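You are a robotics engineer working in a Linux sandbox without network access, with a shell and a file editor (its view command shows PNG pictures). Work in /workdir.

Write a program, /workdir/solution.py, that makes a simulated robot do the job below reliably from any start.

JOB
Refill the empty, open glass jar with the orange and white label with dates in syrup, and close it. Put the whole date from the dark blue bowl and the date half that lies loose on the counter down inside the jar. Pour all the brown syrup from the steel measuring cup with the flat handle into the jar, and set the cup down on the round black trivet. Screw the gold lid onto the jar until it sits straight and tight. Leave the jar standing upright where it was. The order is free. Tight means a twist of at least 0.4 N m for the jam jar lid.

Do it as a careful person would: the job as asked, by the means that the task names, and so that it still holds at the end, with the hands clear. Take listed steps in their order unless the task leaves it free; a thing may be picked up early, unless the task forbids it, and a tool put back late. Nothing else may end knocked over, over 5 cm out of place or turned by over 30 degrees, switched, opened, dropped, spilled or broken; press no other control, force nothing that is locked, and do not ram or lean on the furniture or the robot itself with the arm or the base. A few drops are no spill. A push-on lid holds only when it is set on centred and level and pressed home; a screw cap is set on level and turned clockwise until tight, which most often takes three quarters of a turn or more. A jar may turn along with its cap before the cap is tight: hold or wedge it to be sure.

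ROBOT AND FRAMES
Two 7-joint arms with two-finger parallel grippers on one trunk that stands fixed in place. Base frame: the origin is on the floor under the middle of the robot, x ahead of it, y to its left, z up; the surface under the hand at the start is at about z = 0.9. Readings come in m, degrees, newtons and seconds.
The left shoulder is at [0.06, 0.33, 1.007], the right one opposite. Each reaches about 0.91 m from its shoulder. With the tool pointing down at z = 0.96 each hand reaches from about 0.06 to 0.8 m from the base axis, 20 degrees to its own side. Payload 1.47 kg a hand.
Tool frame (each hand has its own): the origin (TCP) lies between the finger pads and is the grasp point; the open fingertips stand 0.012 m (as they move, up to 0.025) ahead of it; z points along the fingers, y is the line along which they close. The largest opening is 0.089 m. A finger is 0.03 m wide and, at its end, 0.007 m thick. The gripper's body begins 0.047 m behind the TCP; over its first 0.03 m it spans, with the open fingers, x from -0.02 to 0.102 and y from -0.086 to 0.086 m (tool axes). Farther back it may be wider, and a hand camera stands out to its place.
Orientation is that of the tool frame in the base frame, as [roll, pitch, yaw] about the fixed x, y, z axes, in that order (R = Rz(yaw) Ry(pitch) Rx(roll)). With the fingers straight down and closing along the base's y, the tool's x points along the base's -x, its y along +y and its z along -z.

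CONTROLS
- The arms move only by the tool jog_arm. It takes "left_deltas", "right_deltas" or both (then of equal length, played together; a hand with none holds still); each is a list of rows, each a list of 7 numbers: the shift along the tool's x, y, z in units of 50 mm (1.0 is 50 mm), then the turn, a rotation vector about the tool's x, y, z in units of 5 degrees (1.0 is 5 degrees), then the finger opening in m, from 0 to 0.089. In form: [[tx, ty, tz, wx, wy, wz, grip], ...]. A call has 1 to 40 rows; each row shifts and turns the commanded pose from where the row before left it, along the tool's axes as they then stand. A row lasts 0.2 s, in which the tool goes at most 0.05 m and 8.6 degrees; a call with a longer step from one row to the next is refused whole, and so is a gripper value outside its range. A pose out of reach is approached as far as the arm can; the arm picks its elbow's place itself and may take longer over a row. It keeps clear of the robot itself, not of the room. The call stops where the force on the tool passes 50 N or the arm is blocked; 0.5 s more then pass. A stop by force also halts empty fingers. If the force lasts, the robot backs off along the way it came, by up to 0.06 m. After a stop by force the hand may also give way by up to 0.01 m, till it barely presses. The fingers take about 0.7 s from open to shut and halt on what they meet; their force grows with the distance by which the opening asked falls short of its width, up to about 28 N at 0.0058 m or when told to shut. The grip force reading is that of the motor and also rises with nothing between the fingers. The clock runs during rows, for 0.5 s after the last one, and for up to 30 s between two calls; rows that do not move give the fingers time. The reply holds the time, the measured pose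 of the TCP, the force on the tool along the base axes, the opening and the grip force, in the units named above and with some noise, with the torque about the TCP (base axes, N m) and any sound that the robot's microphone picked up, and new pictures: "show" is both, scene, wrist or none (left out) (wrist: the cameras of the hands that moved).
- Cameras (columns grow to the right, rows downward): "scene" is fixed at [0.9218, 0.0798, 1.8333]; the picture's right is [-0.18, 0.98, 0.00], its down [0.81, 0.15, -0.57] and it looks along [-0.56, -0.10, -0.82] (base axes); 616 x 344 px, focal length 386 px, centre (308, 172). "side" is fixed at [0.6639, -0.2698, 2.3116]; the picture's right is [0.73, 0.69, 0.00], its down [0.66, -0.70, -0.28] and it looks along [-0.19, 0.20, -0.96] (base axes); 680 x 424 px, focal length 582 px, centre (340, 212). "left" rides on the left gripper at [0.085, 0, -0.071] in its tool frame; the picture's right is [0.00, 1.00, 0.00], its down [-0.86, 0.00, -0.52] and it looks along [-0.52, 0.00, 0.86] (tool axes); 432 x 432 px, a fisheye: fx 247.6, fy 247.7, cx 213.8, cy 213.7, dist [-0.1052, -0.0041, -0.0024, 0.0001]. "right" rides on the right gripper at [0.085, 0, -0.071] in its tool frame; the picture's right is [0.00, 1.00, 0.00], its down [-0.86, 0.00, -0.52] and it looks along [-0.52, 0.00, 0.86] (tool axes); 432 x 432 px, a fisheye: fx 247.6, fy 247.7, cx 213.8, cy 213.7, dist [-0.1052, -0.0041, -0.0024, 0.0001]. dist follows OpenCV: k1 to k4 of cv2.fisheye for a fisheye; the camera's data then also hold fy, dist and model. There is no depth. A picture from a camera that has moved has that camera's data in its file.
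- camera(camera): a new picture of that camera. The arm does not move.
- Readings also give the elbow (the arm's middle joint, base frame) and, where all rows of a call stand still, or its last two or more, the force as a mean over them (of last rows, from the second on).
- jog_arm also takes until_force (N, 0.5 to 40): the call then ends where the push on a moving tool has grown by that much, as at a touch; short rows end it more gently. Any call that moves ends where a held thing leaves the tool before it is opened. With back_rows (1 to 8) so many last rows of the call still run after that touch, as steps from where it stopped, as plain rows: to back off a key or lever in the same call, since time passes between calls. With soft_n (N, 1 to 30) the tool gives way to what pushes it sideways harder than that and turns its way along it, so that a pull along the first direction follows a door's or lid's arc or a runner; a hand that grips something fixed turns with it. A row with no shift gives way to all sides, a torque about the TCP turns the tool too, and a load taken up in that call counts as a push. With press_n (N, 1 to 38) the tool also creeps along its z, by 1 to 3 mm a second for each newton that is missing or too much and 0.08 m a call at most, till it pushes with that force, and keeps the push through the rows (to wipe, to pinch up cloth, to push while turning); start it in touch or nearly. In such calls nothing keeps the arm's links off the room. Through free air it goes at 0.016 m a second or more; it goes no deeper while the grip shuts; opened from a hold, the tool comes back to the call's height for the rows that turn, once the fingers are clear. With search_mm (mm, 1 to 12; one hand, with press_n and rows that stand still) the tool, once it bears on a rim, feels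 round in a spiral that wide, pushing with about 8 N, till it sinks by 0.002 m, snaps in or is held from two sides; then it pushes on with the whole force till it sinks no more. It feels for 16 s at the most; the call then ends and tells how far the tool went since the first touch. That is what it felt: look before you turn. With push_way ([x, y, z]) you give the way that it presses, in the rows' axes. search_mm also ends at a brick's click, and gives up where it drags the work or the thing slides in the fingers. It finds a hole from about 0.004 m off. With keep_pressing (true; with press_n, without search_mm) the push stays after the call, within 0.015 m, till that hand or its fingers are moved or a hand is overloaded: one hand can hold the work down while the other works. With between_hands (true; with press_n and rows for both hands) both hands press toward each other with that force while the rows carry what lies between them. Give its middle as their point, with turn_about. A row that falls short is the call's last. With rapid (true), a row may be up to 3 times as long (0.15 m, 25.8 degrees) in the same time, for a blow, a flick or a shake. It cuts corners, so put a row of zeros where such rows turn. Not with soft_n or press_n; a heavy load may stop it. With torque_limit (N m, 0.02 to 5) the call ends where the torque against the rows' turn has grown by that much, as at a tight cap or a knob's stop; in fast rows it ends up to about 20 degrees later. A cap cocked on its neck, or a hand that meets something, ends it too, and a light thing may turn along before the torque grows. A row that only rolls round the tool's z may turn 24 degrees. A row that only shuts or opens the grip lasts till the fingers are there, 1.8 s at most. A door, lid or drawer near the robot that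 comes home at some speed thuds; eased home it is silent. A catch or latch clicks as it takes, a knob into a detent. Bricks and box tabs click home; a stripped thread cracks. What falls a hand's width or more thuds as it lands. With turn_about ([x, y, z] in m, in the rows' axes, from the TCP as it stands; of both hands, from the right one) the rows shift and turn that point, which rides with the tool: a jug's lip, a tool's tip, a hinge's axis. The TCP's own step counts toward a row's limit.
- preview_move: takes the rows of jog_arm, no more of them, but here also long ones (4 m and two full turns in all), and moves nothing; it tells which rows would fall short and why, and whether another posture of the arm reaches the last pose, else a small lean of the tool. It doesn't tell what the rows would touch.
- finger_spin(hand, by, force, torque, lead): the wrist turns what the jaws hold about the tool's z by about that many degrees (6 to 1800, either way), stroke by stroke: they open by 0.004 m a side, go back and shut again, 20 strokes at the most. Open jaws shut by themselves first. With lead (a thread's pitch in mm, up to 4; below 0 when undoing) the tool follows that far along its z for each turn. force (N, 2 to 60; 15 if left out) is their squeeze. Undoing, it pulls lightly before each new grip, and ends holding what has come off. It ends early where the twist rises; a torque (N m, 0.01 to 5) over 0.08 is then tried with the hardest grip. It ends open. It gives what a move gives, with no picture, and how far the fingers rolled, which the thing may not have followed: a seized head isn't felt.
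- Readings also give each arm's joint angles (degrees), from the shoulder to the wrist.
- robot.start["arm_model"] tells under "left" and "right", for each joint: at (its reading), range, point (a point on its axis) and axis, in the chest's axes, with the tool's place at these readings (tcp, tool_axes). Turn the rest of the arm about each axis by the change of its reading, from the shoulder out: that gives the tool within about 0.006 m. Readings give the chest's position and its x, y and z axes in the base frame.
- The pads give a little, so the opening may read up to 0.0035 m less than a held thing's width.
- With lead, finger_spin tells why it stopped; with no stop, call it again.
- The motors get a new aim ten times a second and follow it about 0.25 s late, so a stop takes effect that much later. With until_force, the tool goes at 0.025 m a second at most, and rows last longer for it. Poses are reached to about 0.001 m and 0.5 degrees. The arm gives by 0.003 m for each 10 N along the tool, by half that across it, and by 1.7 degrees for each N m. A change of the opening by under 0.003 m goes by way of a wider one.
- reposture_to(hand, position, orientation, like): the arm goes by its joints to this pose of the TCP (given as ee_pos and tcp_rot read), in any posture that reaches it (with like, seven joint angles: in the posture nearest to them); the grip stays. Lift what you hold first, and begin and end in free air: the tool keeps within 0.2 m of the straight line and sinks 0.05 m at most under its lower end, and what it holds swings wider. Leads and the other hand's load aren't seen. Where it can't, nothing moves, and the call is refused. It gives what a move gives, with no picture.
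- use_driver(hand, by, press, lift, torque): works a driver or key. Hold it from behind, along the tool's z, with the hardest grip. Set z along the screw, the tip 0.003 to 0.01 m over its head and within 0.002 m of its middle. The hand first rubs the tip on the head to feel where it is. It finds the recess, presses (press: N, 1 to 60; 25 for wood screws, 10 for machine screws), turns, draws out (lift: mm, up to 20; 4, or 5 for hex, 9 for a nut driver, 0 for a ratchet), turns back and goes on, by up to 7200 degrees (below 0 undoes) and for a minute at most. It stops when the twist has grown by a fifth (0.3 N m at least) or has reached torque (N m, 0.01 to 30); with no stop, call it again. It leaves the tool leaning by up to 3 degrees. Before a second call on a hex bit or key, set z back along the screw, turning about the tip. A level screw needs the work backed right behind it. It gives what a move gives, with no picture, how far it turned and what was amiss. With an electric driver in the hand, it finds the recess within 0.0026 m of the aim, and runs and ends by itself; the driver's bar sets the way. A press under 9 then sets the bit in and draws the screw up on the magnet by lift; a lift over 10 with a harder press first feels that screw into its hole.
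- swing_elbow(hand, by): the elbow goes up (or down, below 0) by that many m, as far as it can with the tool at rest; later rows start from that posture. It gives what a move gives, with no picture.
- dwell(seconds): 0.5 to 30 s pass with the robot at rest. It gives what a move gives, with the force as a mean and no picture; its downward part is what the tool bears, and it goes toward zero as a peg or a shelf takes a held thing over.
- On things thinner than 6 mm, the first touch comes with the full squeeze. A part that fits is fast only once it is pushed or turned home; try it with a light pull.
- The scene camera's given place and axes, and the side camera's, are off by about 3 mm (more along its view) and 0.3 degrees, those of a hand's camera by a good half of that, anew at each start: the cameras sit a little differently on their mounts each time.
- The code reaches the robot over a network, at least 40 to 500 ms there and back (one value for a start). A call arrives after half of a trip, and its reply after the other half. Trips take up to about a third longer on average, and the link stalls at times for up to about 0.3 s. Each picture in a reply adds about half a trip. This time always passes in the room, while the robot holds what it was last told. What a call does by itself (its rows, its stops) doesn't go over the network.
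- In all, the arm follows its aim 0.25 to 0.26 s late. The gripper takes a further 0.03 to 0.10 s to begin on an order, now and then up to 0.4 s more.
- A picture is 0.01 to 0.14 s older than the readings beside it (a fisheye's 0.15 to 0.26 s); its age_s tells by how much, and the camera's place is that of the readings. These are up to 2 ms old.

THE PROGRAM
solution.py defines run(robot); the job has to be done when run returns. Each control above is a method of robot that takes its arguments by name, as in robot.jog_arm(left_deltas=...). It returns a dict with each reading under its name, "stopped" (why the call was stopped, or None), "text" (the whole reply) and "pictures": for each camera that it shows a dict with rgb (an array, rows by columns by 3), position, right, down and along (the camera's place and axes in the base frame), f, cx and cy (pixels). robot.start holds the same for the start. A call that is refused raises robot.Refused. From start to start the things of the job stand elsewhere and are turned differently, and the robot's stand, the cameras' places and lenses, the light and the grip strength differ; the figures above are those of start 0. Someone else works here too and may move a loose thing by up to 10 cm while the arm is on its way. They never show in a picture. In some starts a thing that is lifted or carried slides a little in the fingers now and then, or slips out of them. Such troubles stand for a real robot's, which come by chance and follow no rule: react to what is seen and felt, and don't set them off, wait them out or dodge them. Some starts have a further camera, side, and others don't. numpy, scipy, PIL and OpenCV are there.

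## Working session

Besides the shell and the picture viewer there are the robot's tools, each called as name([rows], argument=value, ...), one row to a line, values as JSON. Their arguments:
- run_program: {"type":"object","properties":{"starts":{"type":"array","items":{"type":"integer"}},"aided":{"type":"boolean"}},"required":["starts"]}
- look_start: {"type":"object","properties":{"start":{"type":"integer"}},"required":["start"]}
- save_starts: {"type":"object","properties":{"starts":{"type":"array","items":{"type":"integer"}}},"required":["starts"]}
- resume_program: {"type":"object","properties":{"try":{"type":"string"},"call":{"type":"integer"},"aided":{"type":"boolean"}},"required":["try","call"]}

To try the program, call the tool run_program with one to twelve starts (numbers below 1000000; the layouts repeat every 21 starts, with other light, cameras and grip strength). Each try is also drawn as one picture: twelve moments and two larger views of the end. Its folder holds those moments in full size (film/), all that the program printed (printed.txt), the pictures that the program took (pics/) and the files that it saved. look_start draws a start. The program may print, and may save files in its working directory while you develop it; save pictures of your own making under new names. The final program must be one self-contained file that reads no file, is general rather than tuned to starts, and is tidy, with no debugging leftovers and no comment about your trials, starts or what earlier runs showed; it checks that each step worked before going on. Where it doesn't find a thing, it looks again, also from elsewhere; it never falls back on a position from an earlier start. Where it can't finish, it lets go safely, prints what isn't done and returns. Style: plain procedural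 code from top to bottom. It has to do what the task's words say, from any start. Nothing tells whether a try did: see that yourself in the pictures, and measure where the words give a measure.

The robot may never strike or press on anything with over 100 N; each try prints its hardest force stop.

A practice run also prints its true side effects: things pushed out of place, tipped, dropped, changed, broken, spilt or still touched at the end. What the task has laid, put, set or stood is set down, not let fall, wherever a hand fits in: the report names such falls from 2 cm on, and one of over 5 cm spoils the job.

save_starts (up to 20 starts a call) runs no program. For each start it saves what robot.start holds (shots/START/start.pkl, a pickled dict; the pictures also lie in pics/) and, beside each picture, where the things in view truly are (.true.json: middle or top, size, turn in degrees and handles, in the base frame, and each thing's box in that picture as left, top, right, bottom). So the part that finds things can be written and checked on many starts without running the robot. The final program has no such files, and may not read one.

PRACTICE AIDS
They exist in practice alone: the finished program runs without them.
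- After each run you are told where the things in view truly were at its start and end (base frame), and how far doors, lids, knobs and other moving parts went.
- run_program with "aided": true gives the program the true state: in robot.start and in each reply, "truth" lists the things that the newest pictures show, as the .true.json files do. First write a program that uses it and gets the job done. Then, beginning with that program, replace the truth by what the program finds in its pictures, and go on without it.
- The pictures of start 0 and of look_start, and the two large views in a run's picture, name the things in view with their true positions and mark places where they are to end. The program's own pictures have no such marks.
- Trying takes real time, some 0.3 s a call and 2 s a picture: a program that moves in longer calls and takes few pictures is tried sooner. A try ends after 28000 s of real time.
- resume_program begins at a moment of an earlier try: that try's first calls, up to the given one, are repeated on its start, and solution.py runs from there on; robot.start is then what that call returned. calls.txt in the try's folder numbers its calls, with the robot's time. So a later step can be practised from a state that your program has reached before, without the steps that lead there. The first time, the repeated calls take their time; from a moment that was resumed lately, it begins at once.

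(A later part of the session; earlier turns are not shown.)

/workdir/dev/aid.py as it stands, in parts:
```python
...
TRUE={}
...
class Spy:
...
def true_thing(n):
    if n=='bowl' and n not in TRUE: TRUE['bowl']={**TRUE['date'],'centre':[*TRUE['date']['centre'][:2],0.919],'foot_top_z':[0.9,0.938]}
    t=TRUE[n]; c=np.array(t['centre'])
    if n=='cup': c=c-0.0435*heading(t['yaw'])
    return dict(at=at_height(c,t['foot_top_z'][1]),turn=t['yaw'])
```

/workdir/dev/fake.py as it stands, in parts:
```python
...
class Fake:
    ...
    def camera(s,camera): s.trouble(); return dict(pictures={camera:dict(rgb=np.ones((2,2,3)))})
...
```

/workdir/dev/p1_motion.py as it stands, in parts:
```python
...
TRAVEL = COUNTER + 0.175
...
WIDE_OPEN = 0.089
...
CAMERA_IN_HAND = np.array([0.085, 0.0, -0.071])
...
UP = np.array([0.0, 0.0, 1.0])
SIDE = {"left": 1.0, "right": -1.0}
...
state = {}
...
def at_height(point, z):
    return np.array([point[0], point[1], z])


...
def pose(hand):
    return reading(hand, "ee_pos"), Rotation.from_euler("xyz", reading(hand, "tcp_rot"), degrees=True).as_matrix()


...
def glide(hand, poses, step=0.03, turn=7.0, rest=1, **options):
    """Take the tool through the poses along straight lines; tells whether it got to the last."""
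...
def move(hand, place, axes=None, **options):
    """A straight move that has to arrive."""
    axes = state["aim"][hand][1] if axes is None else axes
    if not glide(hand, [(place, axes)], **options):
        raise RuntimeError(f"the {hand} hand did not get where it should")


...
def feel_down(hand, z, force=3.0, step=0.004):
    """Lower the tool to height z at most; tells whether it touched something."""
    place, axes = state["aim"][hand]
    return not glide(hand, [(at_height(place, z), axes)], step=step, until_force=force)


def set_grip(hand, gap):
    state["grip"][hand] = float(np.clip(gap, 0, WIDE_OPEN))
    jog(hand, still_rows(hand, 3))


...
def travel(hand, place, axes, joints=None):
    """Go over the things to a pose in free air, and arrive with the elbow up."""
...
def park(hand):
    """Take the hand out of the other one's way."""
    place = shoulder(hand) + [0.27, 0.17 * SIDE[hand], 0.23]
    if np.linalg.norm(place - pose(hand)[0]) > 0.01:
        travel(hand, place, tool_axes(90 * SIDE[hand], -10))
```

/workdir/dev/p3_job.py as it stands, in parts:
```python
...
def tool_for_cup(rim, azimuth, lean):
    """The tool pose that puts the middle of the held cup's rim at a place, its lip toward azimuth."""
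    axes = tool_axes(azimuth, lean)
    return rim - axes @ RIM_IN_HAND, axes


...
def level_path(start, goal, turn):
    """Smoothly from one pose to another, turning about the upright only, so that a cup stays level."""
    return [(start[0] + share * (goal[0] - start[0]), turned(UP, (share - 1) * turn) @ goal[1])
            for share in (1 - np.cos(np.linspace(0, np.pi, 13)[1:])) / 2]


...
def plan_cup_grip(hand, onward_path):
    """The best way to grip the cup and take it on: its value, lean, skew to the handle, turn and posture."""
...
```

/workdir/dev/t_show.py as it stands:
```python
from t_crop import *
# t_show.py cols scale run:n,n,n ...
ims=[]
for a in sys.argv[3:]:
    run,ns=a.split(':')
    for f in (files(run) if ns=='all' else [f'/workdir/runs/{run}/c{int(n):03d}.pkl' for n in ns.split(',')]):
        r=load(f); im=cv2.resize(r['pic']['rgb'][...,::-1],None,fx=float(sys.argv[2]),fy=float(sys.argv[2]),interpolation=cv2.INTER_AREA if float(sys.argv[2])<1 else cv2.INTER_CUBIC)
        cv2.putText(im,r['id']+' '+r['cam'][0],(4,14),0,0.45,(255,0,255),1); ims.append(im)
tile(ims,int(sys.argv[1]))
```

run_program(starts=[3166,3167,3168,3169,3150,3152,3153,3155,3156,3157,3158,3161], aided=true)

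```text
start 3166: the program ran to its end; ended at 421 s after 216 calls; force stops 0; side effects: none; picture: runs/027_start3166/film.png
truly, at the start (base frame, m): date middle [0.643, -0.058, 0.916], turned -90.0 degrees; orange marmalade jar middle [0.397, -0.037, 0.951], turned 67.0 degrees; date half middle [0.3, -0.03, 0.906], turned -75.0 degrees; measuring cup middle [0.388, -0.275, 0.926], turned 99.0 degrees; trivet middle [0.314, 0.279, 0.909], turned -152.0 degrees; jam jar lid middle [0.29, -0.1, 0.907], turned -90.0 degrees; pressure key middle [0.659, -0.336, 1.053], slid to -0.0 (shut 0.0, open 0.002); steam key middle [0.659, -0.336, 1.032], slid to -0.0 (shut 0.0, open 0.002)
truly, at the end (base frame, m): date middle [0.405, -0.046, 0.914], turned -164.0 degrees; orange marmalade jar middle [0.396, -0.036, 0.951], turned 66.0 degrees; date half middle [0.378, -0.032, 0.909], turned -107.0 degrees; measuring cup middle [0.285, 0.262, 0.944], turned -153.0 degrees; trivet middle [0.314, 0.279, 0.909], turned -152.0 degrees; spatula middle [0.3, 0.559, 0.904], turned -90.0 degrees; apple middle [0.525, 0.585, 0.933], turned 10.0 degrees; apple middle [0.55, 0.49, 0.933], turned -40.0 degrees; pressure key middle [0.659, -0.336, 1.053], slid to -0.0 (shut 0.0, open 0.002); steam key middle [0.659, -0.336, 1.032], slid to -0.0 (shut 0.0, open 0.002); dial middle [0.55, -0.72, 0.948], turned to 0.0 degrees (shut 0.0, open 355.0); simmer key middle [0.701, -0.399, 1.053], slid to -0.0 (shut 0.0, open 0.002); oats dish middle [0.595, 0.4, 0.923], turned -90.0 degrees; apple middle [0.63, 0.56, 0.933], turned -90.0 degrees; stop key middle [0.659, -0.336, 1.004], slid to -0.0 (shut 0.0, open 0.002); warm key middle [0.701, -0.399, 1.032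], slid to -0.0 (shut 0.0, open 0.002)
truly, parts that move: pressure key slides from 0 (shut) to 2 (open) mm: -0 at the start, -0 to -0 on the way, -0 at the end; steam key slides from 0 (shut) to 2 (open) mm: -0 at the start, -0 to -0 on the way, -0 at the end; dial turns from 0 (shut) to 355 (open) degrees: 0 at the start, 0 to 0 on the way, 0 at the end; minutes dial turns from 0 (shut) to 270 (open) degrees: 0 at the start, 0 to 0 on the way, 0 at the end; stop key slides from 0 (shut) to 2 (open) mm: -0 at the start, -0 to -0 on the way, -0 at the end; simmer key slides from 0 (shut) to 2 (open) mm: -0 at the start, -0 to -0 on the way, -0 at the end; warm key slides from 0 (shut) to 2 (open) mm: -0 at the start, -0 to -0 on the way, -0 at the end; start key slides from 0 (shut) to 2 (open) mm: -0 at the start, -0 to -0 on the way, -0 at the end
The lid was turned by 251 degrees and bore a twist of 0.69 N m.
The jar is filled and closed.

start 3167: the program ran to its end; ended at 457 s after 216 calls; force stops 0; side effects: none; picture: runs/027_start3167/film.png
truly, at the start (base frame, m): date middle [0.693, -0.058, 0.916], turned -90.0 degrees; orange marmalade jar middle [0.472, -0.101, 0.951], turned -9.0 degrees; date half middle [0.509, 0.203, 0.906], turned 22.0 degrees; measuring cup middle [0.481, -0.319, 0.926], turned -22.0 degrees; trivet middle [0.378, 0.185, 0.909], turned -86.0 degrees; jam jar lid middle [0.34, -0.1, 0.907], turned -90.0 degrees; pressure key middle [0.709, -0.337, 1.053], slid to -0.0 (shut 0.0, open 0.002)
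truly, at the end (base frame, m): date middle [0.473, -0.114, 0.914], turned 2.0 degrees; orange marmalade jar middle [0.473, -0.1, 0.951], turned -9.0 degrees; date half middle [0.47, -0.087, 0.91], turned -38.0 degrees; measuring cup middle [0.423, 0.182, 0.944], turned -7.0 degrees; trivet middle [0.378, 0.185, 0.909], turned -86.0 degrees; spatula middle [0.35, 0.559, 0.904], turned -90.0 degrees; apple middle [0.575, 0.585, 0.933], turned 10.0 degrees; apple middle [0.6, 0.49, 0.933], turned -40.0 degrees
truly, parts that move: pressure key slides from 0 (shut) to 2 (open) mm: -0 at the start, -0 to -0 on the way, -0 at the end; steam key slides from 0 (shut) to 2 (open) mm: -0 at the start, -0 to -0 on the way, -0 at the end; stop key slides from 0 (shut) to 2 (open) mm: -0 at the start, -0 to -0 on the way, -0 at the end; simmer key slides from 0 (shut) to 2 (open) mm: -0 at the start, -0 to -0 on the way, -0 at the end; minutes dial turns from 0 (shut) to 270 (open) degrees: 0 at the start, 0 to 0 on the way, 0 at the end; warm key slides from 0 (shut) to 2 (open) mm: -0 at the start, -0 to -0 on the way, -0 at the end; start key slides from 0 (shut) to 2 (open) mm: -0 at the start, -0 to -0 on the way, -0 at the end
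The lid was turned by 251 degrees and bore a twist of 0.66 N m.
The jar is filled and closed.

start 3168: the program ran to its end; ended at 424 s after 222 calls; force stops 0; side effects: none; picture: runs/027_start3168/film.png
truly, at the start (base frame, m): date middle [0.743, -0.108, 0.916], turned -90.0 degrees; orange marmalade jar middle [0.428, -0.267, 0.951], turned -144.0 degrees; date half middle [0.471, -0.054, 0.906], turned -3.0 degrees; measuring cup middle [0.528, -0.394, 0.926], turned -3.0 degrees; trivet middle [0.389, 0.17, 0.909], turned 23.0 degrees; jam jar lid middle [0.39, -0.15, 0.907], turned -90.0 degrees
truly, at the end (base frame, m): date middle [0.431, -0.276, 0.914], turned -59.0 degrees; orange marmalade jar middle [0.428, -0.266, 0.951], turned -144.0 degrees; date half middle [0.408, -0.274, 0.915], turned -64.0 degrees; measuring cup middle [0.426, 0.188, 0.944], turned 27.0 degrees; trivet middle [0.389, 0.17, 0.909], turned 23.0 degrees; spatula middle [0.4, 0.509, 0.904], turned -90.0 degrees; jam jar lid middle [0.428, -0.266, 1.0], turned 65.0 degrees; apple middle [0.625, 0.535, 0.933], turned 10.0 degrees; apple middle [0.65, 0.44, 0.933], turned -40.0 degrees
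truly, parts that move: pressure key slides from 0 (shut) to 2 (open) mm: -0 at the start, -0 to -0 on the way, -0 at the end; steam key slides from 0 (shut) to 2 (open) mm: -0 at the start, -0 to -0 on the way, -0 at the end; stop key slides from 0 (shut) to 2 (open) mm: -0 at the start, -0 to -0 on the way, -0 at the end; simmer key slides from 0 (shut) to 2 (open) mm: -0 at the start, -0 to -0 on the way, -0 at the end; minutes dial turns from 0 (shut) to 270 (open) degrees: 0 at the start, 0 to 0 on the way, 0 at the end; warm key slides from 0 (shut) to 2 (open) mm: -0 at the start, -0 to -0 on the way, -0 at the end; start key slides from 0 (shut) to 2 (open) mm: -0 at the start, -0 to -0 on the way, -0 at the end; top left drawer unit drawer slides from 0 (shut) to 475 (open) mm: 0 at the start, 0 to 0 on the way, 0 at the end
The lid was turned by 251 degrees and bore a twist of 0.69 N m.
The jar is filled and closed.

start 3169: the program ran to its end; ended at 432 s after 219 calls; force stops 0; side effects: none; picture: runs/027_start3169/film.png
truly, at the start (base frame, m): date middle [0.743, -0.058, 0.916], turned -90.0 degrees; orange marmalade jar middle [0.43, -0.003, 0.951], turned -113.0 degrees; date half middle [0.546, 0.153, 0.906], turned 49.0 degrees; measuring cup middle [0.425, -0.311, 0.926], turned 105.0 degrees; trivet middle [0.369, 0.168, 0.909], turned 163.0 degrees; jam jar lid middle [0.39, -0.1, 0.907], turned -90.0 degrees
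truly, at the end (base frame, m): date middle [0.425, 0.015, 0.923], turned -102.0 degrees; orange marmalade jar middle [0.43, -0.002, 0.951], turned -115.0 degrees; date half middle [0.437, -0.019, 0.916], turned -161.0 degrees; measuring cup middle [0.345, 0.198, 0.944], turned 135.0 degrees; trivet middle [0.369, 0.168, 0.909], turned 163.0 degrees; spatula middle [0.4, 0.559, 0.904], turned -90.0 degrees; apple middle [0.625, 0.585, 0.933], turned 10.0 degrees; apple middle [0.65, 0.49, 0.933], turned -40.0 degrees
truly, parts that move: minutes dial turns from 0 (shut) to 270 (open) degrees: 0 at the start, 0 to 0 on the way, 0 at the end; pressure key slides from 0 (shut) to 2 (open) mm: -0 at the start, -0 to -0 on the way, -0 at the end; steam key slides from 0 (shut) to 2 (open) mm: -0 at the start, -0 to -0 on the way, -0 at the end; stop key slides from 0 (shut) to 2 (open) mm: -0 at the start, -0 to -0 on the way, -0 at the end; simmer key slides from 0 (shut) to 2 (open) mm: -0 at the start, -0 to -0 on the way, -0 at the end; warm key slides from 0 (shut) to 2 (open) mm: -0 at the start, -0 to -0 on the way, -0 at the end; dial turns from 0 (shut) to 355 (open) degrees: 0 at the start, 0 to 0 on the way, 0 at the end; pantry cupboard door turns from 0 (shut) to 108 (open) degrees: 0 at the start, 0 to 0 on the way, 0 at the end
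The lid was turned by 251 degrees and bore a twist of 0.72 N m.
The jar is filled and closed.

start 3150: the program ran to its end; ended at 452 s after 219 calls; force stops 0; side effects: none; picture: runs/027_start3150/film.png
truly, at the start (base frame, m): date middle [0.693, -0.058, 0.916], turned -90.0 degrees; orange marmalade jar middle [0.491, 0.052, 0.951], turned -177.0 degrees; date half middle [0.309, 0.081, 0.906], turned 168.0 degrees; measuring cup middle [0.455, -0.251, 0.926], turned 98.0 degrees; trivet middle [0.359, 0.233, 0.909], turned -5.0 degrees; jam jar lid middle [0.34, -0.1, 0.907], turned -90.0 degrees; pressure key middle [0.709, -0.336, 1.053], slid to -0.0 (shut 0.0, open 0.002)
truly, at the end (base frame, m): date middle [0.494, 0.034, 0.914], turned -175.0 degrees; orange marmalade jar middle [0.491, 0.052, 0.951], turned -178.0 degrees; date half middle [0.502, 0.06, 0.91], turned -149.0 degrees; measuring cup middle [0.323, 0.237, 0.944], turned 178.0 degrees; trivet middle [0.359, 0.233, 0.909], turned -5.0 degrees; spatula middle [0.35, 0.559, 0.904], turned -90.0 degrees; apple middle [0.575, 0.585, 0.933], turned 10.0 degrees; apple middle [0.6, 0.49, 0.933], turned -40.0 degrees
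truly, parts that move: pressure key slides from 0 (shut) to 2 (open) mm: -0 at the start, -0 to -0 on the way, -0 at the end; minutes dial turns from 0 (shut) to 270 (open) degrees: 0 at the start, 0 to 0 on the way, 0 at the end; steam key slides from 0 (shut) to 2 (open) mm: -0 at the start, -0 to -0 on the way, -0 at the end; stop key slides from 0 (shut) to 2 (open) mm: -0 at the start, -0 to -0 on the way, -0 at the end; simmer key slides from 0 (shut) to 2 (open) mm: -0 at the start, -0 to -0 on the way, -0 at the end; warm key slides from 0 (shut) to 2 (open) mm: -0 at the start, -0 to -0 on the way, -0 at the end
The lid was turned by 250 degrees and bore a twist of 0.65 N m.
The jar is filled and closed.

start 3152: the program ran to its end; ended at 400 s after 221 calls; force stops 0; side effects: none; picture: runs/027_start3152/film.png
truly, at the start (base frame, m): date middle [0.693, -0.108, 0.916], turned -90.0 degrees; orange marmalade jar middle [0.491, -0.141, 0.951], turned 66.0 degrees; date half middle [0.503, 0.003, 0.906], turned -125.0 degrees; measuring cup middle [0.403, -0.336, 0.926], turned -103.0 degrees; trivet middle [0.377, 0.036, 0.909], turned -179.0 degrees; jam jar lid middle [0.34, -0.15, 0.907], turned -90.0 degrees
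truly, at the end (base frame, m): date middle [0.488, -0.15, 0.914], turned -128.0 degrees; orange marmalade jar middle [0.493, -0.141, 0.951], turned 66.0 degrees; date half middle [0.509, -0.156, 0.916], turned -133.0 degrees; measuring cup middle [0.411, 0.057, 0.944], turned 31.0 degrees; trivet middle [0.377, 0.036, 0.909], turned -179.0 degrees; spatula middle [0.35, 0.509, 0.904], turned -90.0 degrees; apple middle [0.575, 0.535, 0.933], turned 10.0 degrees; apple middle [0.6, 0.44, 0.933], turned -40.0 degrees; pressure key middle [0.709, -0.387, 1.053], slid to -0.0 (shut 0.0, open 0.002); steam key middle [0.709, -0.387, 1.032], slid to -0.0 (shut 0.0, open 0.002)
truly, parts that move: pressure key slides from 0 (shut) to 2 (open) mm: -0 at the start, -0 to -0 on the way, -0 at the end; steam key slides from 0 (shut) to 2 (open) mm: -0 at the start, -0 to -0 on the way, -0 at the end; stop key slides from 0 (shut) to 2 (open) mm: -0 at the start, -0 to -0 on the way, -0 at the end; simmer key slides from 0 (shut) to 2 (open) mm: -0 at the start, -0 to -0 on the way, -0 at the end; minutes dial turns from 0 (shut) to 270 (open) degrees: 0 at the start, 0 to 0 on the way, 0 at the end; start key slides from 0 (shut) to 2 (open) mm: -0 at the start, -0 to -0 on the way, -0 at the end
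The lid was turned by 251 degrees and bore a twist of 0.61 N m.
The jar is filled and closed.

start 3153: the program ran to its end; ended at 429 s after 217 calls; force stops 0; side effects: none; picture: runs/027_start3153/film.png
truly, at the start (base frame, m): date middle [0.693, -0.058, 0.916], turned -90.0 degrees; orange marmalade jar middle [0.351, 0.067, 0.951], turned -65.0 degrees; date half middle [0.278, 0.175, 0.906], turned -13.0 degrees; measuring cup middle [0.459, -0.341, 0.926], turned -129.0 degrees; trivet middle [0.461, 0.251, 0.909], turned -107.0 degrees; jam jar lid middle [0.34, -0.1, 0.907], turned -90.0 degrees
truly, at the end (base frame, m): date middle [0.364, 0.062, 0.921], turned -48.0 degrees; orange marmalade jar middle [0.351, 0.068, 0.951], turned -66.0 degrees; date half middle [0.344, 0.073, 0.91], turned -4.0 degrees; measuring cup middle [0.427, 0.226, 0.944], turned -144.0 degrees; trivet middle [0.461, 0.251, 0.909], turned -107.0 degrees; spatula middle [0.35, 0.559, 0.904], turned -90.0 degrees; apple middle [0.575, 0.585, 0.933], turned 10.0 degrees; apple middle [0.6, 0.49, 0.933], turned -40.0 degrees
truly, parts that move: minutes dial turns from 0 (shut) to 270 (open) degrees: 0 at the start, 0 to 0 on the way, 0 at the end; pressure key slides from 0 (shut) to 2 (open) mm: -0 at the start, -0 to -0 on the way, -0 at the end; steam key slides from 0 (shut) to 2 (open) mm: -0 at the start, -0 to -0 on the way, -0 at the end; stop key slides from 0 (shut) to 2 (open) mm: -0 at the start, -0 to -0 on the way, -0 at the end; simmer key slides from 0 (shut) to 2 (open) mm: -0 at the start, -0 to -0 on the way, -0 at the end; warm key slides from 0 (shut) to 2 (open) mm: -0 at the start, -0 to -0 on the way, -0 at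 the end; start key slides from 0 (shut) to 2 (open) mm: -0 at the start, -0 to -0 on the way, -0 at the end; top left drawer unit drawer slides from 0 (shut) to 475 (open) mm: 0 at the start, 0 to 0 on the way, 0 at the end
The lid was turned by 251 degrees and bore a twist of 0.68 N m.
The jar is filled and closed.

start 3155: the program ran to its end; ended at 475 s after 214 calls; force stops 0; side effects: none; picture: runs/027_start3155/film.png
truly, at the start (base frame, m): date middle [0.643, -0.008, 0.916], turned -90.0 degrees; orange marmalade jar middle [0.401, 0.132, 0.951], turned -5.0 degrees; date half middle [0.268, 0.107, 0.906], turned 54.0 degrees; measuring cup middle [0.339, -0.191, 0.926], turned -57.0 degrees; trivet middle [0.28, 0.311, 0.909], turned 164.0 degrees; jam jar lid middle [0.29, -0.05, 0.907], turned -90.0 degrees
truly, at the end (base frame, m): date middle [0.39, 0.141, 0.914], turned 50.0 degrees; orange marmalade jar middle [0.402, 0.132, 0.951], turned -5.0 degrees; date half middle [0.404, 0.118, 0.91], turned 73.0 degrees; measuring cup middle [0.241, 0.298, 0.944], turned -162.0 degrees; trivet middle [0.28, 0.311, 0.909], turned 164.0 degrees; spatula middle [0.3, 0.609, 0.904], turned -90.0 degrees; apple middle [0.55, 0.54, 0.933], turned -40.0 degrees; apple middle [0.525, 0.635, 0.933], turned 10.0 degrees; dial middle [0.55, -0.67, 0.948], turned to 0.0 degrees (shut 0.0, open 355.0); oats dish middle [0.595, 0.45, 0.923], turned -90.0 degrees; kitchen timer middle [0.55, -0.67, 0.917], turned -80.0 degrees; pressure key middle [0.659, -0.287, 1.053], slid to -0.0 (shut 0.0, open 0.002); simmer key middle [0.701, -0.349, 1.053], slid to -0.0 (shut 0.0, open 0.002); steam key middle [0.659, -0.287, 1.032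], slid to -0.0 (shut 0.0, open 0.002); jam jar lid middle [0.402, 0.132, 1.0], turned -22.0 degrees; apple middle [0.63, 0.61, 0.933], turned -90.0 degrees
truly, parts that move: dial turns from 0 (shut) to 355 (open) degrees: 0 at the start, 0 to 0 on the way, 0 at the end; simmer key slides from 0 (shut) to 2 (open) mm: -0 at the start, -0 to -0 on the way, -0 at the end; minutes dial turns from 0 (shut) to 270 (open) degrees: 0 at the start, 0 to 0 on the way, 0 at the end; pressure key slides from 0 (shut) to 2 (open) mm: -0 at the start, -0 to -0 on the way, -0 at the end; steam key slides from 0 (shut) to 2 (open) mm: -0 at the start, -0 to -0 on the way, -0 at the end; stop key slides from 0 (shut) to 2 (open) mm: -0 at the start, -0 to -0 on the way, -0 at the end; warm key slides from 0 (shut) to 2 (open) mm: -0 at the start, -0 to -0 on the way, -0 at the end; start key slides from 0 (shut) to 2 (open) mm: -0 at the start, -0 to -0 on the way, -0 at the end
The lid was turned by 250 degrees and bore a twist of 0.61 N m.
The jar is filled and closed.

start 3156: the program ran to its end; ended at 410 s after 221 calls; force stops 0; side effects: none; picture: runs/027_start3156/film.png
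truly, at the start (base frame, m): date middle [0.693, -0.008, 0.916], turned -90.0 degrees; orange marmalade jar middle [0.457, 0.025, 0.951], turned -49.0 degrees; date half middle [0.295, 0.228, 0.906], turned -152.0 degrees; measuring cup middle [0.467, -0.238, 0.926], turned -16.0 degrees; trivet middle [0.472, 0.335, 0.909], turned 18.0 degrees; jam jar lid middle [0.34, -0.05, 0.907], turned -90.0 degrees
truly, at the end (base frame, m): date middle [0.468, 0.03, 0.914], turned 79.0 degrees; orange marmalade jar middle [0.457, 0.025, 0.951], turned -50.0 degrees; date half middle [0.443, 0.036, 0.91], turned -116.0 degrees; measuring cup middle [0.482, 0.293, 0.944], turned -76.0 degrees; trivet middle [0.472, 0.335, 0.909], turned 18.0 degrees; spatula middle [0.35, 0.609, 0.904], turned -90.0 degrees; apple middle [0.6, 0.54, 0.933], turned -40.0 degrees; apple middle [0.575, 0.635, 0.933], turned 10.0 degrees; dial middle [0.6, -0.67, 0.948], turned to 0.0 degrees (shut 0.0, open 355.0)
truly, parts that move: dial turns from 0 (shut) to 355 (open) degrees: 0 at the start, 0 to 0 on the way, 0 at the end; pressure key slides from 0 (shut) to 2 (open) mm: -0 at the start, -0 to -0 on the way, -0 at the end; steam key slides from 0 (shut) to 2 (open) mm: -0 at the start, -0 to -0 on the way, -0 at the end; stop key slides from 0 (shut) to 2 (open) mm: -0 at the start, -0 to -0 on the way, -0 at the end; simmer key slides from 0 (shut) to 2 (open) mm: -0 at the start, -0 to -0 on the way, -0 at the end; warm key slides from 0 (shut) to 2 (open) mm: -0 at the start, -0 to -0 on the way, -0 at the end; minutes dial turns from 0 (shut) to 270 (open) degrees: 0 at the start, 0 to 0 on the way, 0 at the end; start key slides from 0 (shut) to 2 (open) mm: -0 at the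 start, -0 to -0 on the way, -0 at the end
The lid was turned by 251 degrees and bore a twist of 0.67 N m.
The jar is filled and closed.

start 3157: the program ran to its end; ended at 411 s after 214 calls; force stops 0; side effects: none; picture: runs/027_start3157/film.png
truly, at the start (base frame, m): date middle [0.693, -0.058, 0.916], turned -90.0 degrees; orange marmalade jar middle [0.355, -0.206, 0.951], turned -110.0 degrees; date half middle [0.351, 0.03, 0.906], turned -98.0 degrees; measuring cup middle [0.449, -0.376, 0.926], turned 120.0 degrees; trivet middle [0.503, 0.177, 0.909], turned -103.0 degrees; jam jar lid middle [0.34, -0.1, 0.907], turned -90.0 degrees
truly, at the end (base frame, m): date middle [0.336, -0.199, 0.915], turned 75.0 degrees; orange marmalade jar middle [0.356, -0.203, 0.951], turned -115.0 degrees; date half middle [0.361, -0.208, 0.91], turned -62.0 degrees; measuring cup middle [0.468, 0.178, 0.944], turned 179.0 degrees; trivet middle [0.503, 0.177, 0.909], turned -103.0 degrees; spatula middle [0.35, 0.559, 0.904], turned -90.0 degrees; jam jar lid middle [0.356, -0.203, 1.0], turned 89.0 degrees; apple middle [0.575, 0.585, 0.933], turned 10.0 degrees; apple middle [0.6, 0.49, 0.933], turned -40.0 degrees
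truly, parts that move: pressure key slides from 0 (shut) to 2 (open) mm: -0 at the start, -0 to -0 on the way, -0 at the end; minutes dial turns from 0 (shut) to 270 (open) degrees: 0 at the start, 0 to 0 on the way, 0 at the end; steam key slides from 0 (shut) to 2 (open) mm: -0 at the start, -0 to -0 on the way, -0 at the end; stop key slides from 0 (shut) to 2 (open) mm: -0 at the start, -0 to -0 on the way, -0 at the end; simmer key slides from 0 (shut) to 2 (open) mm: -0 at the start, -0 to -0 on the way, -0 at the end; warm key slides from 0 (shut) to 2 (open) mm: -0 at the start, -0 to -0 on the way, -0 at the end; dial turns from 0 (shut) to 355 (open) degrees: 0 at the start, 0 to 0 on the way, 0 at the end; start key slides from 0 (shut) to 2 (open) mm: -0 at the start, -0 to -0 on the way, -0 at the end
The lid was turned by 251 degrees and bore a twist of 0.73 N m.
The jar is filled and closed.

start 3158: the program ran to its end; ended at 517 s after 260 calls; force stops 0; side effects: none; picture: runs/027_start3158/film.png
truly, at the start (base frame, m): date middle [0.693, -0.058, 0.916], turned -90.0 degrees; orange marmalade jar middle [0.432, -0.188, 0.951], turned -167.0 degrees; date half middle [0.482, -0.013, 0.906], turned -151.0 degrees; measuring cup middle [0.357, -0.378, 0.926], turned 41.0 degrees; trivet middle [0.332, 0.087, 0.909], turned 15.0 degrees; spatula middle [0.35, 0.559, 0.904], turned -90.0 degrees; apple middle [0.6, 0.49, 0.933], turned -40.0 degrees; apple middle [0.575, 0.585, 0.933], turned 10.0 degrees
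truly, at the end (base frame, m): date middle [0.45, -0.179, 0.915], turned 117.0 degrees; orange marmalade jar middle [0.433, -0.186, 0.951], turned -175.0 degrees; date half middle [0.427, -0.188, 0.91], turned -122.0 degrees; measuring cup middle [0.319, 0.12, 0.944], turned 117.0 degrees; trivet middle [0.332, 0.087, 0.909], turned 15.0 degrees; spatula middle [0.35, 0.559, 0.904], turned -90.0 degrees; apple middle [0.575, 0.585, 0.933], turned 10.0 degrees; jam jar lid middle [0.433, -0.186, 1.0], turned 87.0 degrees; apple middle [0.6, 0.49, 0.933], turned -40.0 degrees
truly, parts that move: minutes dial turns from 0 (shut) to 270 (open) degrees: 0 at the start, 0 to 0 on the way, 0 at the end; pressure key slides from 0 (shut) to 2 (open) mm: -0 at the start, -0 to -0 on the way, -0 at the end; steam key slides from 0 (shut) to 2 (open) mm: -0 at the start, -0 to -0 on the way, -0 at the end; stop key slides from 0 (shut) to 2 (open) mm: -0 at the start, -0 to -0 on the way, -0 at the end; simmer key slides from 0 (shut) to 2 (open) mm: -0 at the start, -0 to -0 on the way, -0 at the end; warm key slides from 0 (shut) to 2 (open) mm: -0 at the start, -0 to -0 on the way, -0 at the end; start key slides from 0 (shut) to 2 (open) mm: -0 at the start, -0 to -0 on the way, -0 at the end; dial turns from 0 (shut) to 355 (open) degrees: 0 at the start, 0 to 0 on the way, 0 at the end
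At 237 s: the trivet has moved.
The lid was turned by 251 degrees and bore a twist of 0.70 N m.
The jar is filled and closed.

start 3161: the program ran to its end; ended at 632 s after 340 calls; force stops 0; side effects: none; picture: runs/027_start3161/film.png
truly, at the start (base frame, m): date middle [0.693, -0.008, 0.916], turned -90.0 degrees; orange marmalade jar middle [0.375, 0.1, 0.951], turned 42.0 degrees; date half middle [0.504, 0.027, 0.906], turned 156.0 degrees; measuring cup middle [0.387, -0.356, 0.926], turned -117.0 degrees; trivet middle [0.44, 0.316, 0.909], turned -59.0 degrees; jam jar lid middle [0.34, -0.05, 0.907], turned -90.0 degrees
truly, at the end (base frame, m): date middle [0.372, 0.12, 0.919], turned 122.0 degrees; orange marmalade jar middle [0.364, 0.108, 0.951], turned 38.0 degrees; date half middle [0.379, 0.096, 0.91], turned 35.0 degrees; measuring cup middle [0.399, 0.307, 0.944], turned -170.0 degrees; trivet middle [0.44, 0.316, 0.909], turned -59.0 degrees; spatula middle [0.35, 0.609, 0.904], turned -90.0 degrees; apple middle [0.6, 0.54, 0.933], turned -40.0 degrees; apple middle [0.575, 0.635, 0.933], turned 10.0 degrees; dial middle [0.6, -0.67, 0.948], turned to 0.0 degrees (shut 0.0, open 355.0)
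truly, parts that move: dial turns from 0 (shut) to 355 (open) degrees: 0 at the start, 0 to 0 on the way, 0 at the end; minutes dial turns from 0 (shut) to 270 (open) degrees: 0 at the start, 0 to 0 on the way, 0 at the end; pressure key slides from 0 (shut) to 2 (open) mm: -0 at the start, -0 to -0 on the way, -0 at the end; steam key slides from 0 (shut) to 2 (open) mm: -0 at the start, -0 to -0 on the way, -0 at the end; stop key slides from 0 (shut) to 2 (open) mm: -0 at the start, -0 to -0 on the way, -0 at the end; simmer key slides from 0 (shut) to 2 (open) mm: -0 at the start, -0 to -0 on the way, -0 at the end; warm key slides from 0 (shut) to 2 (open) mm: -0 at the start, -0 to -0 on the way, -0 at the end; start key slides from 0 (shut) to 2 (open) mm: -0 at the start, -0 to -0 on the way, -0 at the end
At 187 s: the cup was stopped or lost on its way.
At 253 s: the cup was stopped or lost on its way.
At 360 s: the right arm finds no way to the trivet.
The lid was turned by 250 degrees and bore a twist of 0.71 N m.
The jar is filled and closed.
```

```bash
cd /workdir/dev; grep -E 'carry|put_back|set_grip<take_cup|# cup|# jar|set_lid_on|lidtop|near jar' ../runs/027_start3161/log.txt | grep -v -E 'camera|swing' | sed -E 's/ q\[[^]]*\]//; s/ T\[[^]]*\]//' | cut -c1-175; grep -B3 'near trivet' ../runs/027_start3158/log.txt | cut -c1-150;  grep -h 'near trivet' ../runs/027*/log.txt
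```

```text
      # jar [0.375, 0.1, 0.951] 42.0 0
      # cup [0.387, -0.356, 0.926] -117.0 0
   > near jar [0.375  0.0998 1.003 ] 0 0.65 [ 0.  -0.2  0. ]
   > near jar [0.3744 0.0995 1.003 ] 0 0.61 [-0.6 -0.5  0. ]
   > near jar [0.3748 0.0996 1.003 ] 0 0.66 [-0.2 -0.4  0. ]
   > near jar [0.3753 0.1    1.003 ] 0 0.72 [0.3 0.  0. ]
   > near jar [0.3747 0.1003 1.003 ] 0 0.61 [-0.3  0.3  0. ]
   > near jar [0.3748 0.0996 1.003 ] 0 0.7 [-0.2 -0.4  0. ]
   > near jar [0.3748 0.0995 1.003 ] 0 0.69 [-0.2 -0.5  0. ]
104 set_grip<take_cup<pour_syrup r t183.3 p[0.4062 -0.3193 0.9510] r[180.0 -20.1 89.1] F[-1 -0 -0] g0.0809 0.0  
105 set_grip<take_cup<pour_syrup r t184.8 p[0.4065 -0.3191 0.9511] r[180.0 -20.1 89.1] F[1 -0 0] g0.0776 25.7  
106 carry<take_cup r t187.1 p[0.4059 -0.3189 1.0301] r[179.7 -19.9 88.9] F[-1 -1 1] g0.0 19.0 stopped in row 9 (right hand): the held thing left the tool; the commanded pose i
      # cup [0.388, -0.354, 0.926] -115.0 0
   > near jar [0.3748 0.0996 1.003 ] 0 0.73 [-0.2 -0.4  0. ]
144 set_grip<take_cup<pour_syrup r t249.1 p[0.4055 -0.3154 0.9497] r[-180.0 -20.1 90.9] F[0 0 0] g0.0808 0.1  
145 set_grip<take_cup<pour_syrup r t250.6 p[0.4057 -0.3155 0.9500] r[-180.0 -20.1 90.9] F[-0 0 0] g0.0779 26.0  
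146 carry<take_cup r t253.4 p[0.4047 -0.3153 1.0636] r[179.7 -19.9 91.1] F[-0 -0 0] g0.0 20.6 stopped in row 11 (right hand): the held thing left the tool; the commanded pose 
      # cup [0.405, -0.332, 0.926] -110.0 0
   > near jar [0.3745 0.0996 1.003 ] 0 0.74 [-0.5 -0.4  0. ]
184 set_grip<take_cup<pour_syrup r t312.5 p[0.4195 -0.2927 0.9502] r[179.9 -19.9 95.2] F[0 0 -1] g0.081 0.0  
185 set_grip<take_cup<pour_syrup r t314.0 p[0.4196 -0.2928 0.9504] r[179.9 -20.0 95.3] F[-2 -0 3] g0.0775 25.9  
186 carry<take_cup r t317.4 p[0.4194 -0.2935 1.0795] r[179.9 -20.0 95.3] F[-1 -1 -1] g0.0775 26.0  
187 carry<pour_syrup r t324.5 p[0.3030 0.1319 1.0759] r[-180.0 -20.2 -24.9] F[-0 0 -1] g0.0775 25.9  
      # cup [0.277, 0.164, 1.051] 130.0 0
   > near jar [0.3743 0.0999 1.003 ] 0 0.61 [-0.7 -0.1  0. ]
189 carry<pour_syrup r t333.6 p[0.3474 0.1115 1.0623] r[-179.9 33.0 -25.0] F[1 -0 -2] g0.0775 25.6  
190 carry<pour_syrup r t342.2 p[0.3685 0.1007 1.0593] r[179.8 72.8 -25.3] F[-0 -0 -1] g0.0775 24.6  
191 carry<pour_syrup r t347.1 p[0.3793 0.0957 1.0566] r[-5.8 88.2 149.1] F[-0 -0 0] g0.0775 25.1  
193 carry<pour_syrup r t359.6 p[0.3336 0.1167 1.0758] r[-179.9 -20.0 -25.2] F[-1 0 -1] g0.0775 25.0  
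      # cup [0.307, 0.149, 1.051] 130.0 0
197 put_back<let_go r t371.2 p[0.4190 -0.2911 0.9831] r[179.8 -19.7 95.0] F[0 -1 -1] g0.0775 25.1  
198 put_back<let_go r t372.6 p[0.4187 -0.2902 0.9536] r[179.8 -19.7 95.0] F[-0 0 -0] g0.0775 25.2  
199 put_back<let_go r t373.7 p[0.4193 -0.2914 0.9518] r[179.8 -19.7 95.5] F[-0 0 -0] g0.0775 24.9  
      # cup [0.406, -0.33, 0.926] -110.0 0
232 set_grip<take_cup<set_cup_on_trivet r t427.2 p[0.4201 -0.2883 0.9499] r[-179.7 -35.1 94.7] F[0 0 0] g0.0809 0.0  
233 set_grip<take_cup<set_cup_on_trivet r t428.7 p[0.4202 -0.2884 0.9501] r[-179.7 -35.1 94.7] F[-0 -1 0] g0.0778 25.6  
234 carry<take_cup r t432.2 p[0.4207 -0.2867 1.0796] r[-179.7 -35.1 94.7] F[0 -1 -1] g0.0778 25.7  
235 carry<set_cup_on_trivet r t439.0 p[0.4394 0.3147 1.0777] r[-179.9 -34.9 34.8] F[0 -0 -1] g0.0778 25.9  
      # cup [0.397, 0.307, 1.053] -170.0 3
237 carry<set_cup_on_trivet r t441.8 p[0.4408 0.3162 0.9852] r[-179.9 -34.8 34.9] F[0 0 -1] g0.0778 26.1  
      # cup [0.399, 0.307, 0.944] -170.0 0
254 set_grip<set_lid_on<screw_lid_tight l t470.5 p[0.3402 -0.0494 0.9217] r[179.9 -0.1 -53.8] F[-1 0 -0] g0.0613 25.8  
255 rise<set_lid_on l t472.8 p[0.3399 -0.0486 1.0747] r[179.9 -0.1 -53.8] F[0 -0 -0] g0.0613 26.4  
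   > near jar [0.3749 0.1    1.003 ] 0 0.69 [-0.1 -0.   0. ]
259 move<set_lid_on l t478.9 p[0.4181 0.1420 1.0480] r[-179.9 -0.2 -136.2] F[1 0 0] g0.0602 24.3  
   > near jar [0.374  0.0996 1.003 ] 0 0.65 [-1.  -0.4  0. ]
262 feel_down<set_lid_on l t484.7 p[0.3752 0.0994 1.0142] r[180.0 -0.1 -136.2] F[-1 -0 -0] g0.0599 22.9 stopped in row 13 (left hand): the force on the tool changed by as much
263 set_grip<set_lid_on<screw_lid_tight l t486.1 p[0.3751 0.0996 1.0144] r[-179.9 -0.1 -136.2] F[0 1 -0] g0.0767 0.1  
264 rise<set_lid_on l t487.9 p[0.3752 0.1002 1.0761] r[-179.9 -0.1 -136.1] F[0 1 -1] g0.076 0.0  
      # jar [0.365, 0.108, 0.951] 39.0 0
   > lidtop 1.0094
   > lidtop 1.0065
115 carry<set_cup_on_trivet r t237.4 p[0.3389 0.0807 1.0778] r[179.9 -35.2 -48.2] F[1 -0 -0] T[-0.04 -0.02 -0.01] g0.0777 24.6 q[22 29 69 81 -52 113 1
116 camera right take_picture<confirm_unmoved<set_cup_on_trivet 
      # cup [0.311, 0.113, 1.051] 131.0 3
   > near trivet [0.313 0.119 0.918] 0 0.44 [-19.  32.   0.]
--
157 carry<set_cup_on_trivet r t318.0 p[0.3375 0.0848 1.0783] r[179.9 -20.0 -63.1] F[0 0 -1] T[-0.01 -0.01 0.02] g0.0774 24.6 q[30 19 44 80 -27 101 135
158 camera right take_picture<confirm_unmoved<set_cup_on_trivet 
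      # cup [0.319, 0.121, 1.054] 117.0 0
   > near trivet [0.333 0.086 0.918] 0 0.56 [ 1. -1.  0.]
   > near trivet [0.36  0.234 0.918] 0 0.54 [1. 1. 0.]
   > near trivet [0.376 0.035 0.918] 0 0.53 [-1. -1.  0.]
   > near trivet [0.461 0.252 0.918] 0 0.57 [0. 1. 0.]
   > near trivet [0.28  0.312 0.918] 0 0.56 [0. 1. 0.]
   > near trivet [0.472 0.336 0.918] 0 0.46 [0. 1. 0.]
   > near trivet [0.504 0.177 0.918] 0 0.59 [1. 0. 0.]
   > near trivet [0.313 0.119 0.918] 0 0.44 [-19.  32.   0.]
   > near trivet [0.333 0.086 0.918] 0 0.56 [ 1. -1.  0.]
   > near trivet [0.44  0.316 0.918] 0 0.49 [0. 0. 0.]
   > near trivet [0.315 0.279 0.918] 0 0.44 [1. 0. 0.]
   > near trivet [0.378 0.185 0.918] 0 0.54 [0. 0. 0.]
   > near trivet [0.388 0.17  0.918] 0 0.57 [-1.  0.  0.]
   > near trivet [0.369 0.169 0.918] 0 0.51 [0. 1. 0.]
```

```bash
cd /workdir/dev; cat > e13.py <<'E'
def run(robot):
    robot=Spy(robot)
    state.update({"robot": robot, "reply": robot.start, "things": {}, "clutter": KDTree(np.empty((0, 3))),"grip": dict.fromkeys(SIDE, WIDE_OPEN), "mount": dict.fromkeys(SIDE, CAMERA_IN_HAND),"way back": {}})
    state["aim"] = {hand: pose(hand) for hand in SIDE}; h='right'
    state['things']={n:true_thing(n) for n in ('jar','cup','trivet')}; park('left')
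    v,lean,skew,turn,q=plan_cup_grip(h,pour_path); out=[]
    for i in range(8):
        cup=true_thing('cup'); place,axes=tool_for_cup(cup['at'],cup['turn']+180+skew,lean); above=(at_height(place,TRAVEL),axes)
        if i==0: travel(h,*above,q)
        state['grip'][h]=WIDE_OPEN; move(h,place+0.035*UP,axes,rest=3); move(h,place,axes,step=0.006); set_grip(h,0.081); set_grip(h,0)
        ok=glide(h,level_path((place,axes),above,0),rest=5); z=pose(h)[0][2]
        if ok:
            robot.camera(camera=h); out.append(f"ok{TRUE['cup']['tilt']}/{1000*(TRUE['cup']['centre'][2]-z+0.024):.0f}"); ok=glide(h,level_path(above,(place+0.012*UP,axes),0)); feel_down(h,place[2]-0.003)
        if not ok: out.append('LOST')
        set_grip(h,WIDE_OPEN); move(h,place+0.06*UP,axes); robot.camera(camera=h)
        if TRUE['cup']['tilt']>5: break
    print(lean,skew,out)
E
cat p1_motion.py p3_job.py aid.py e13.py > ../solution.py; python3 t_show.py 3 1 027_start3161:258,260,267
```

```text
(no output)
```

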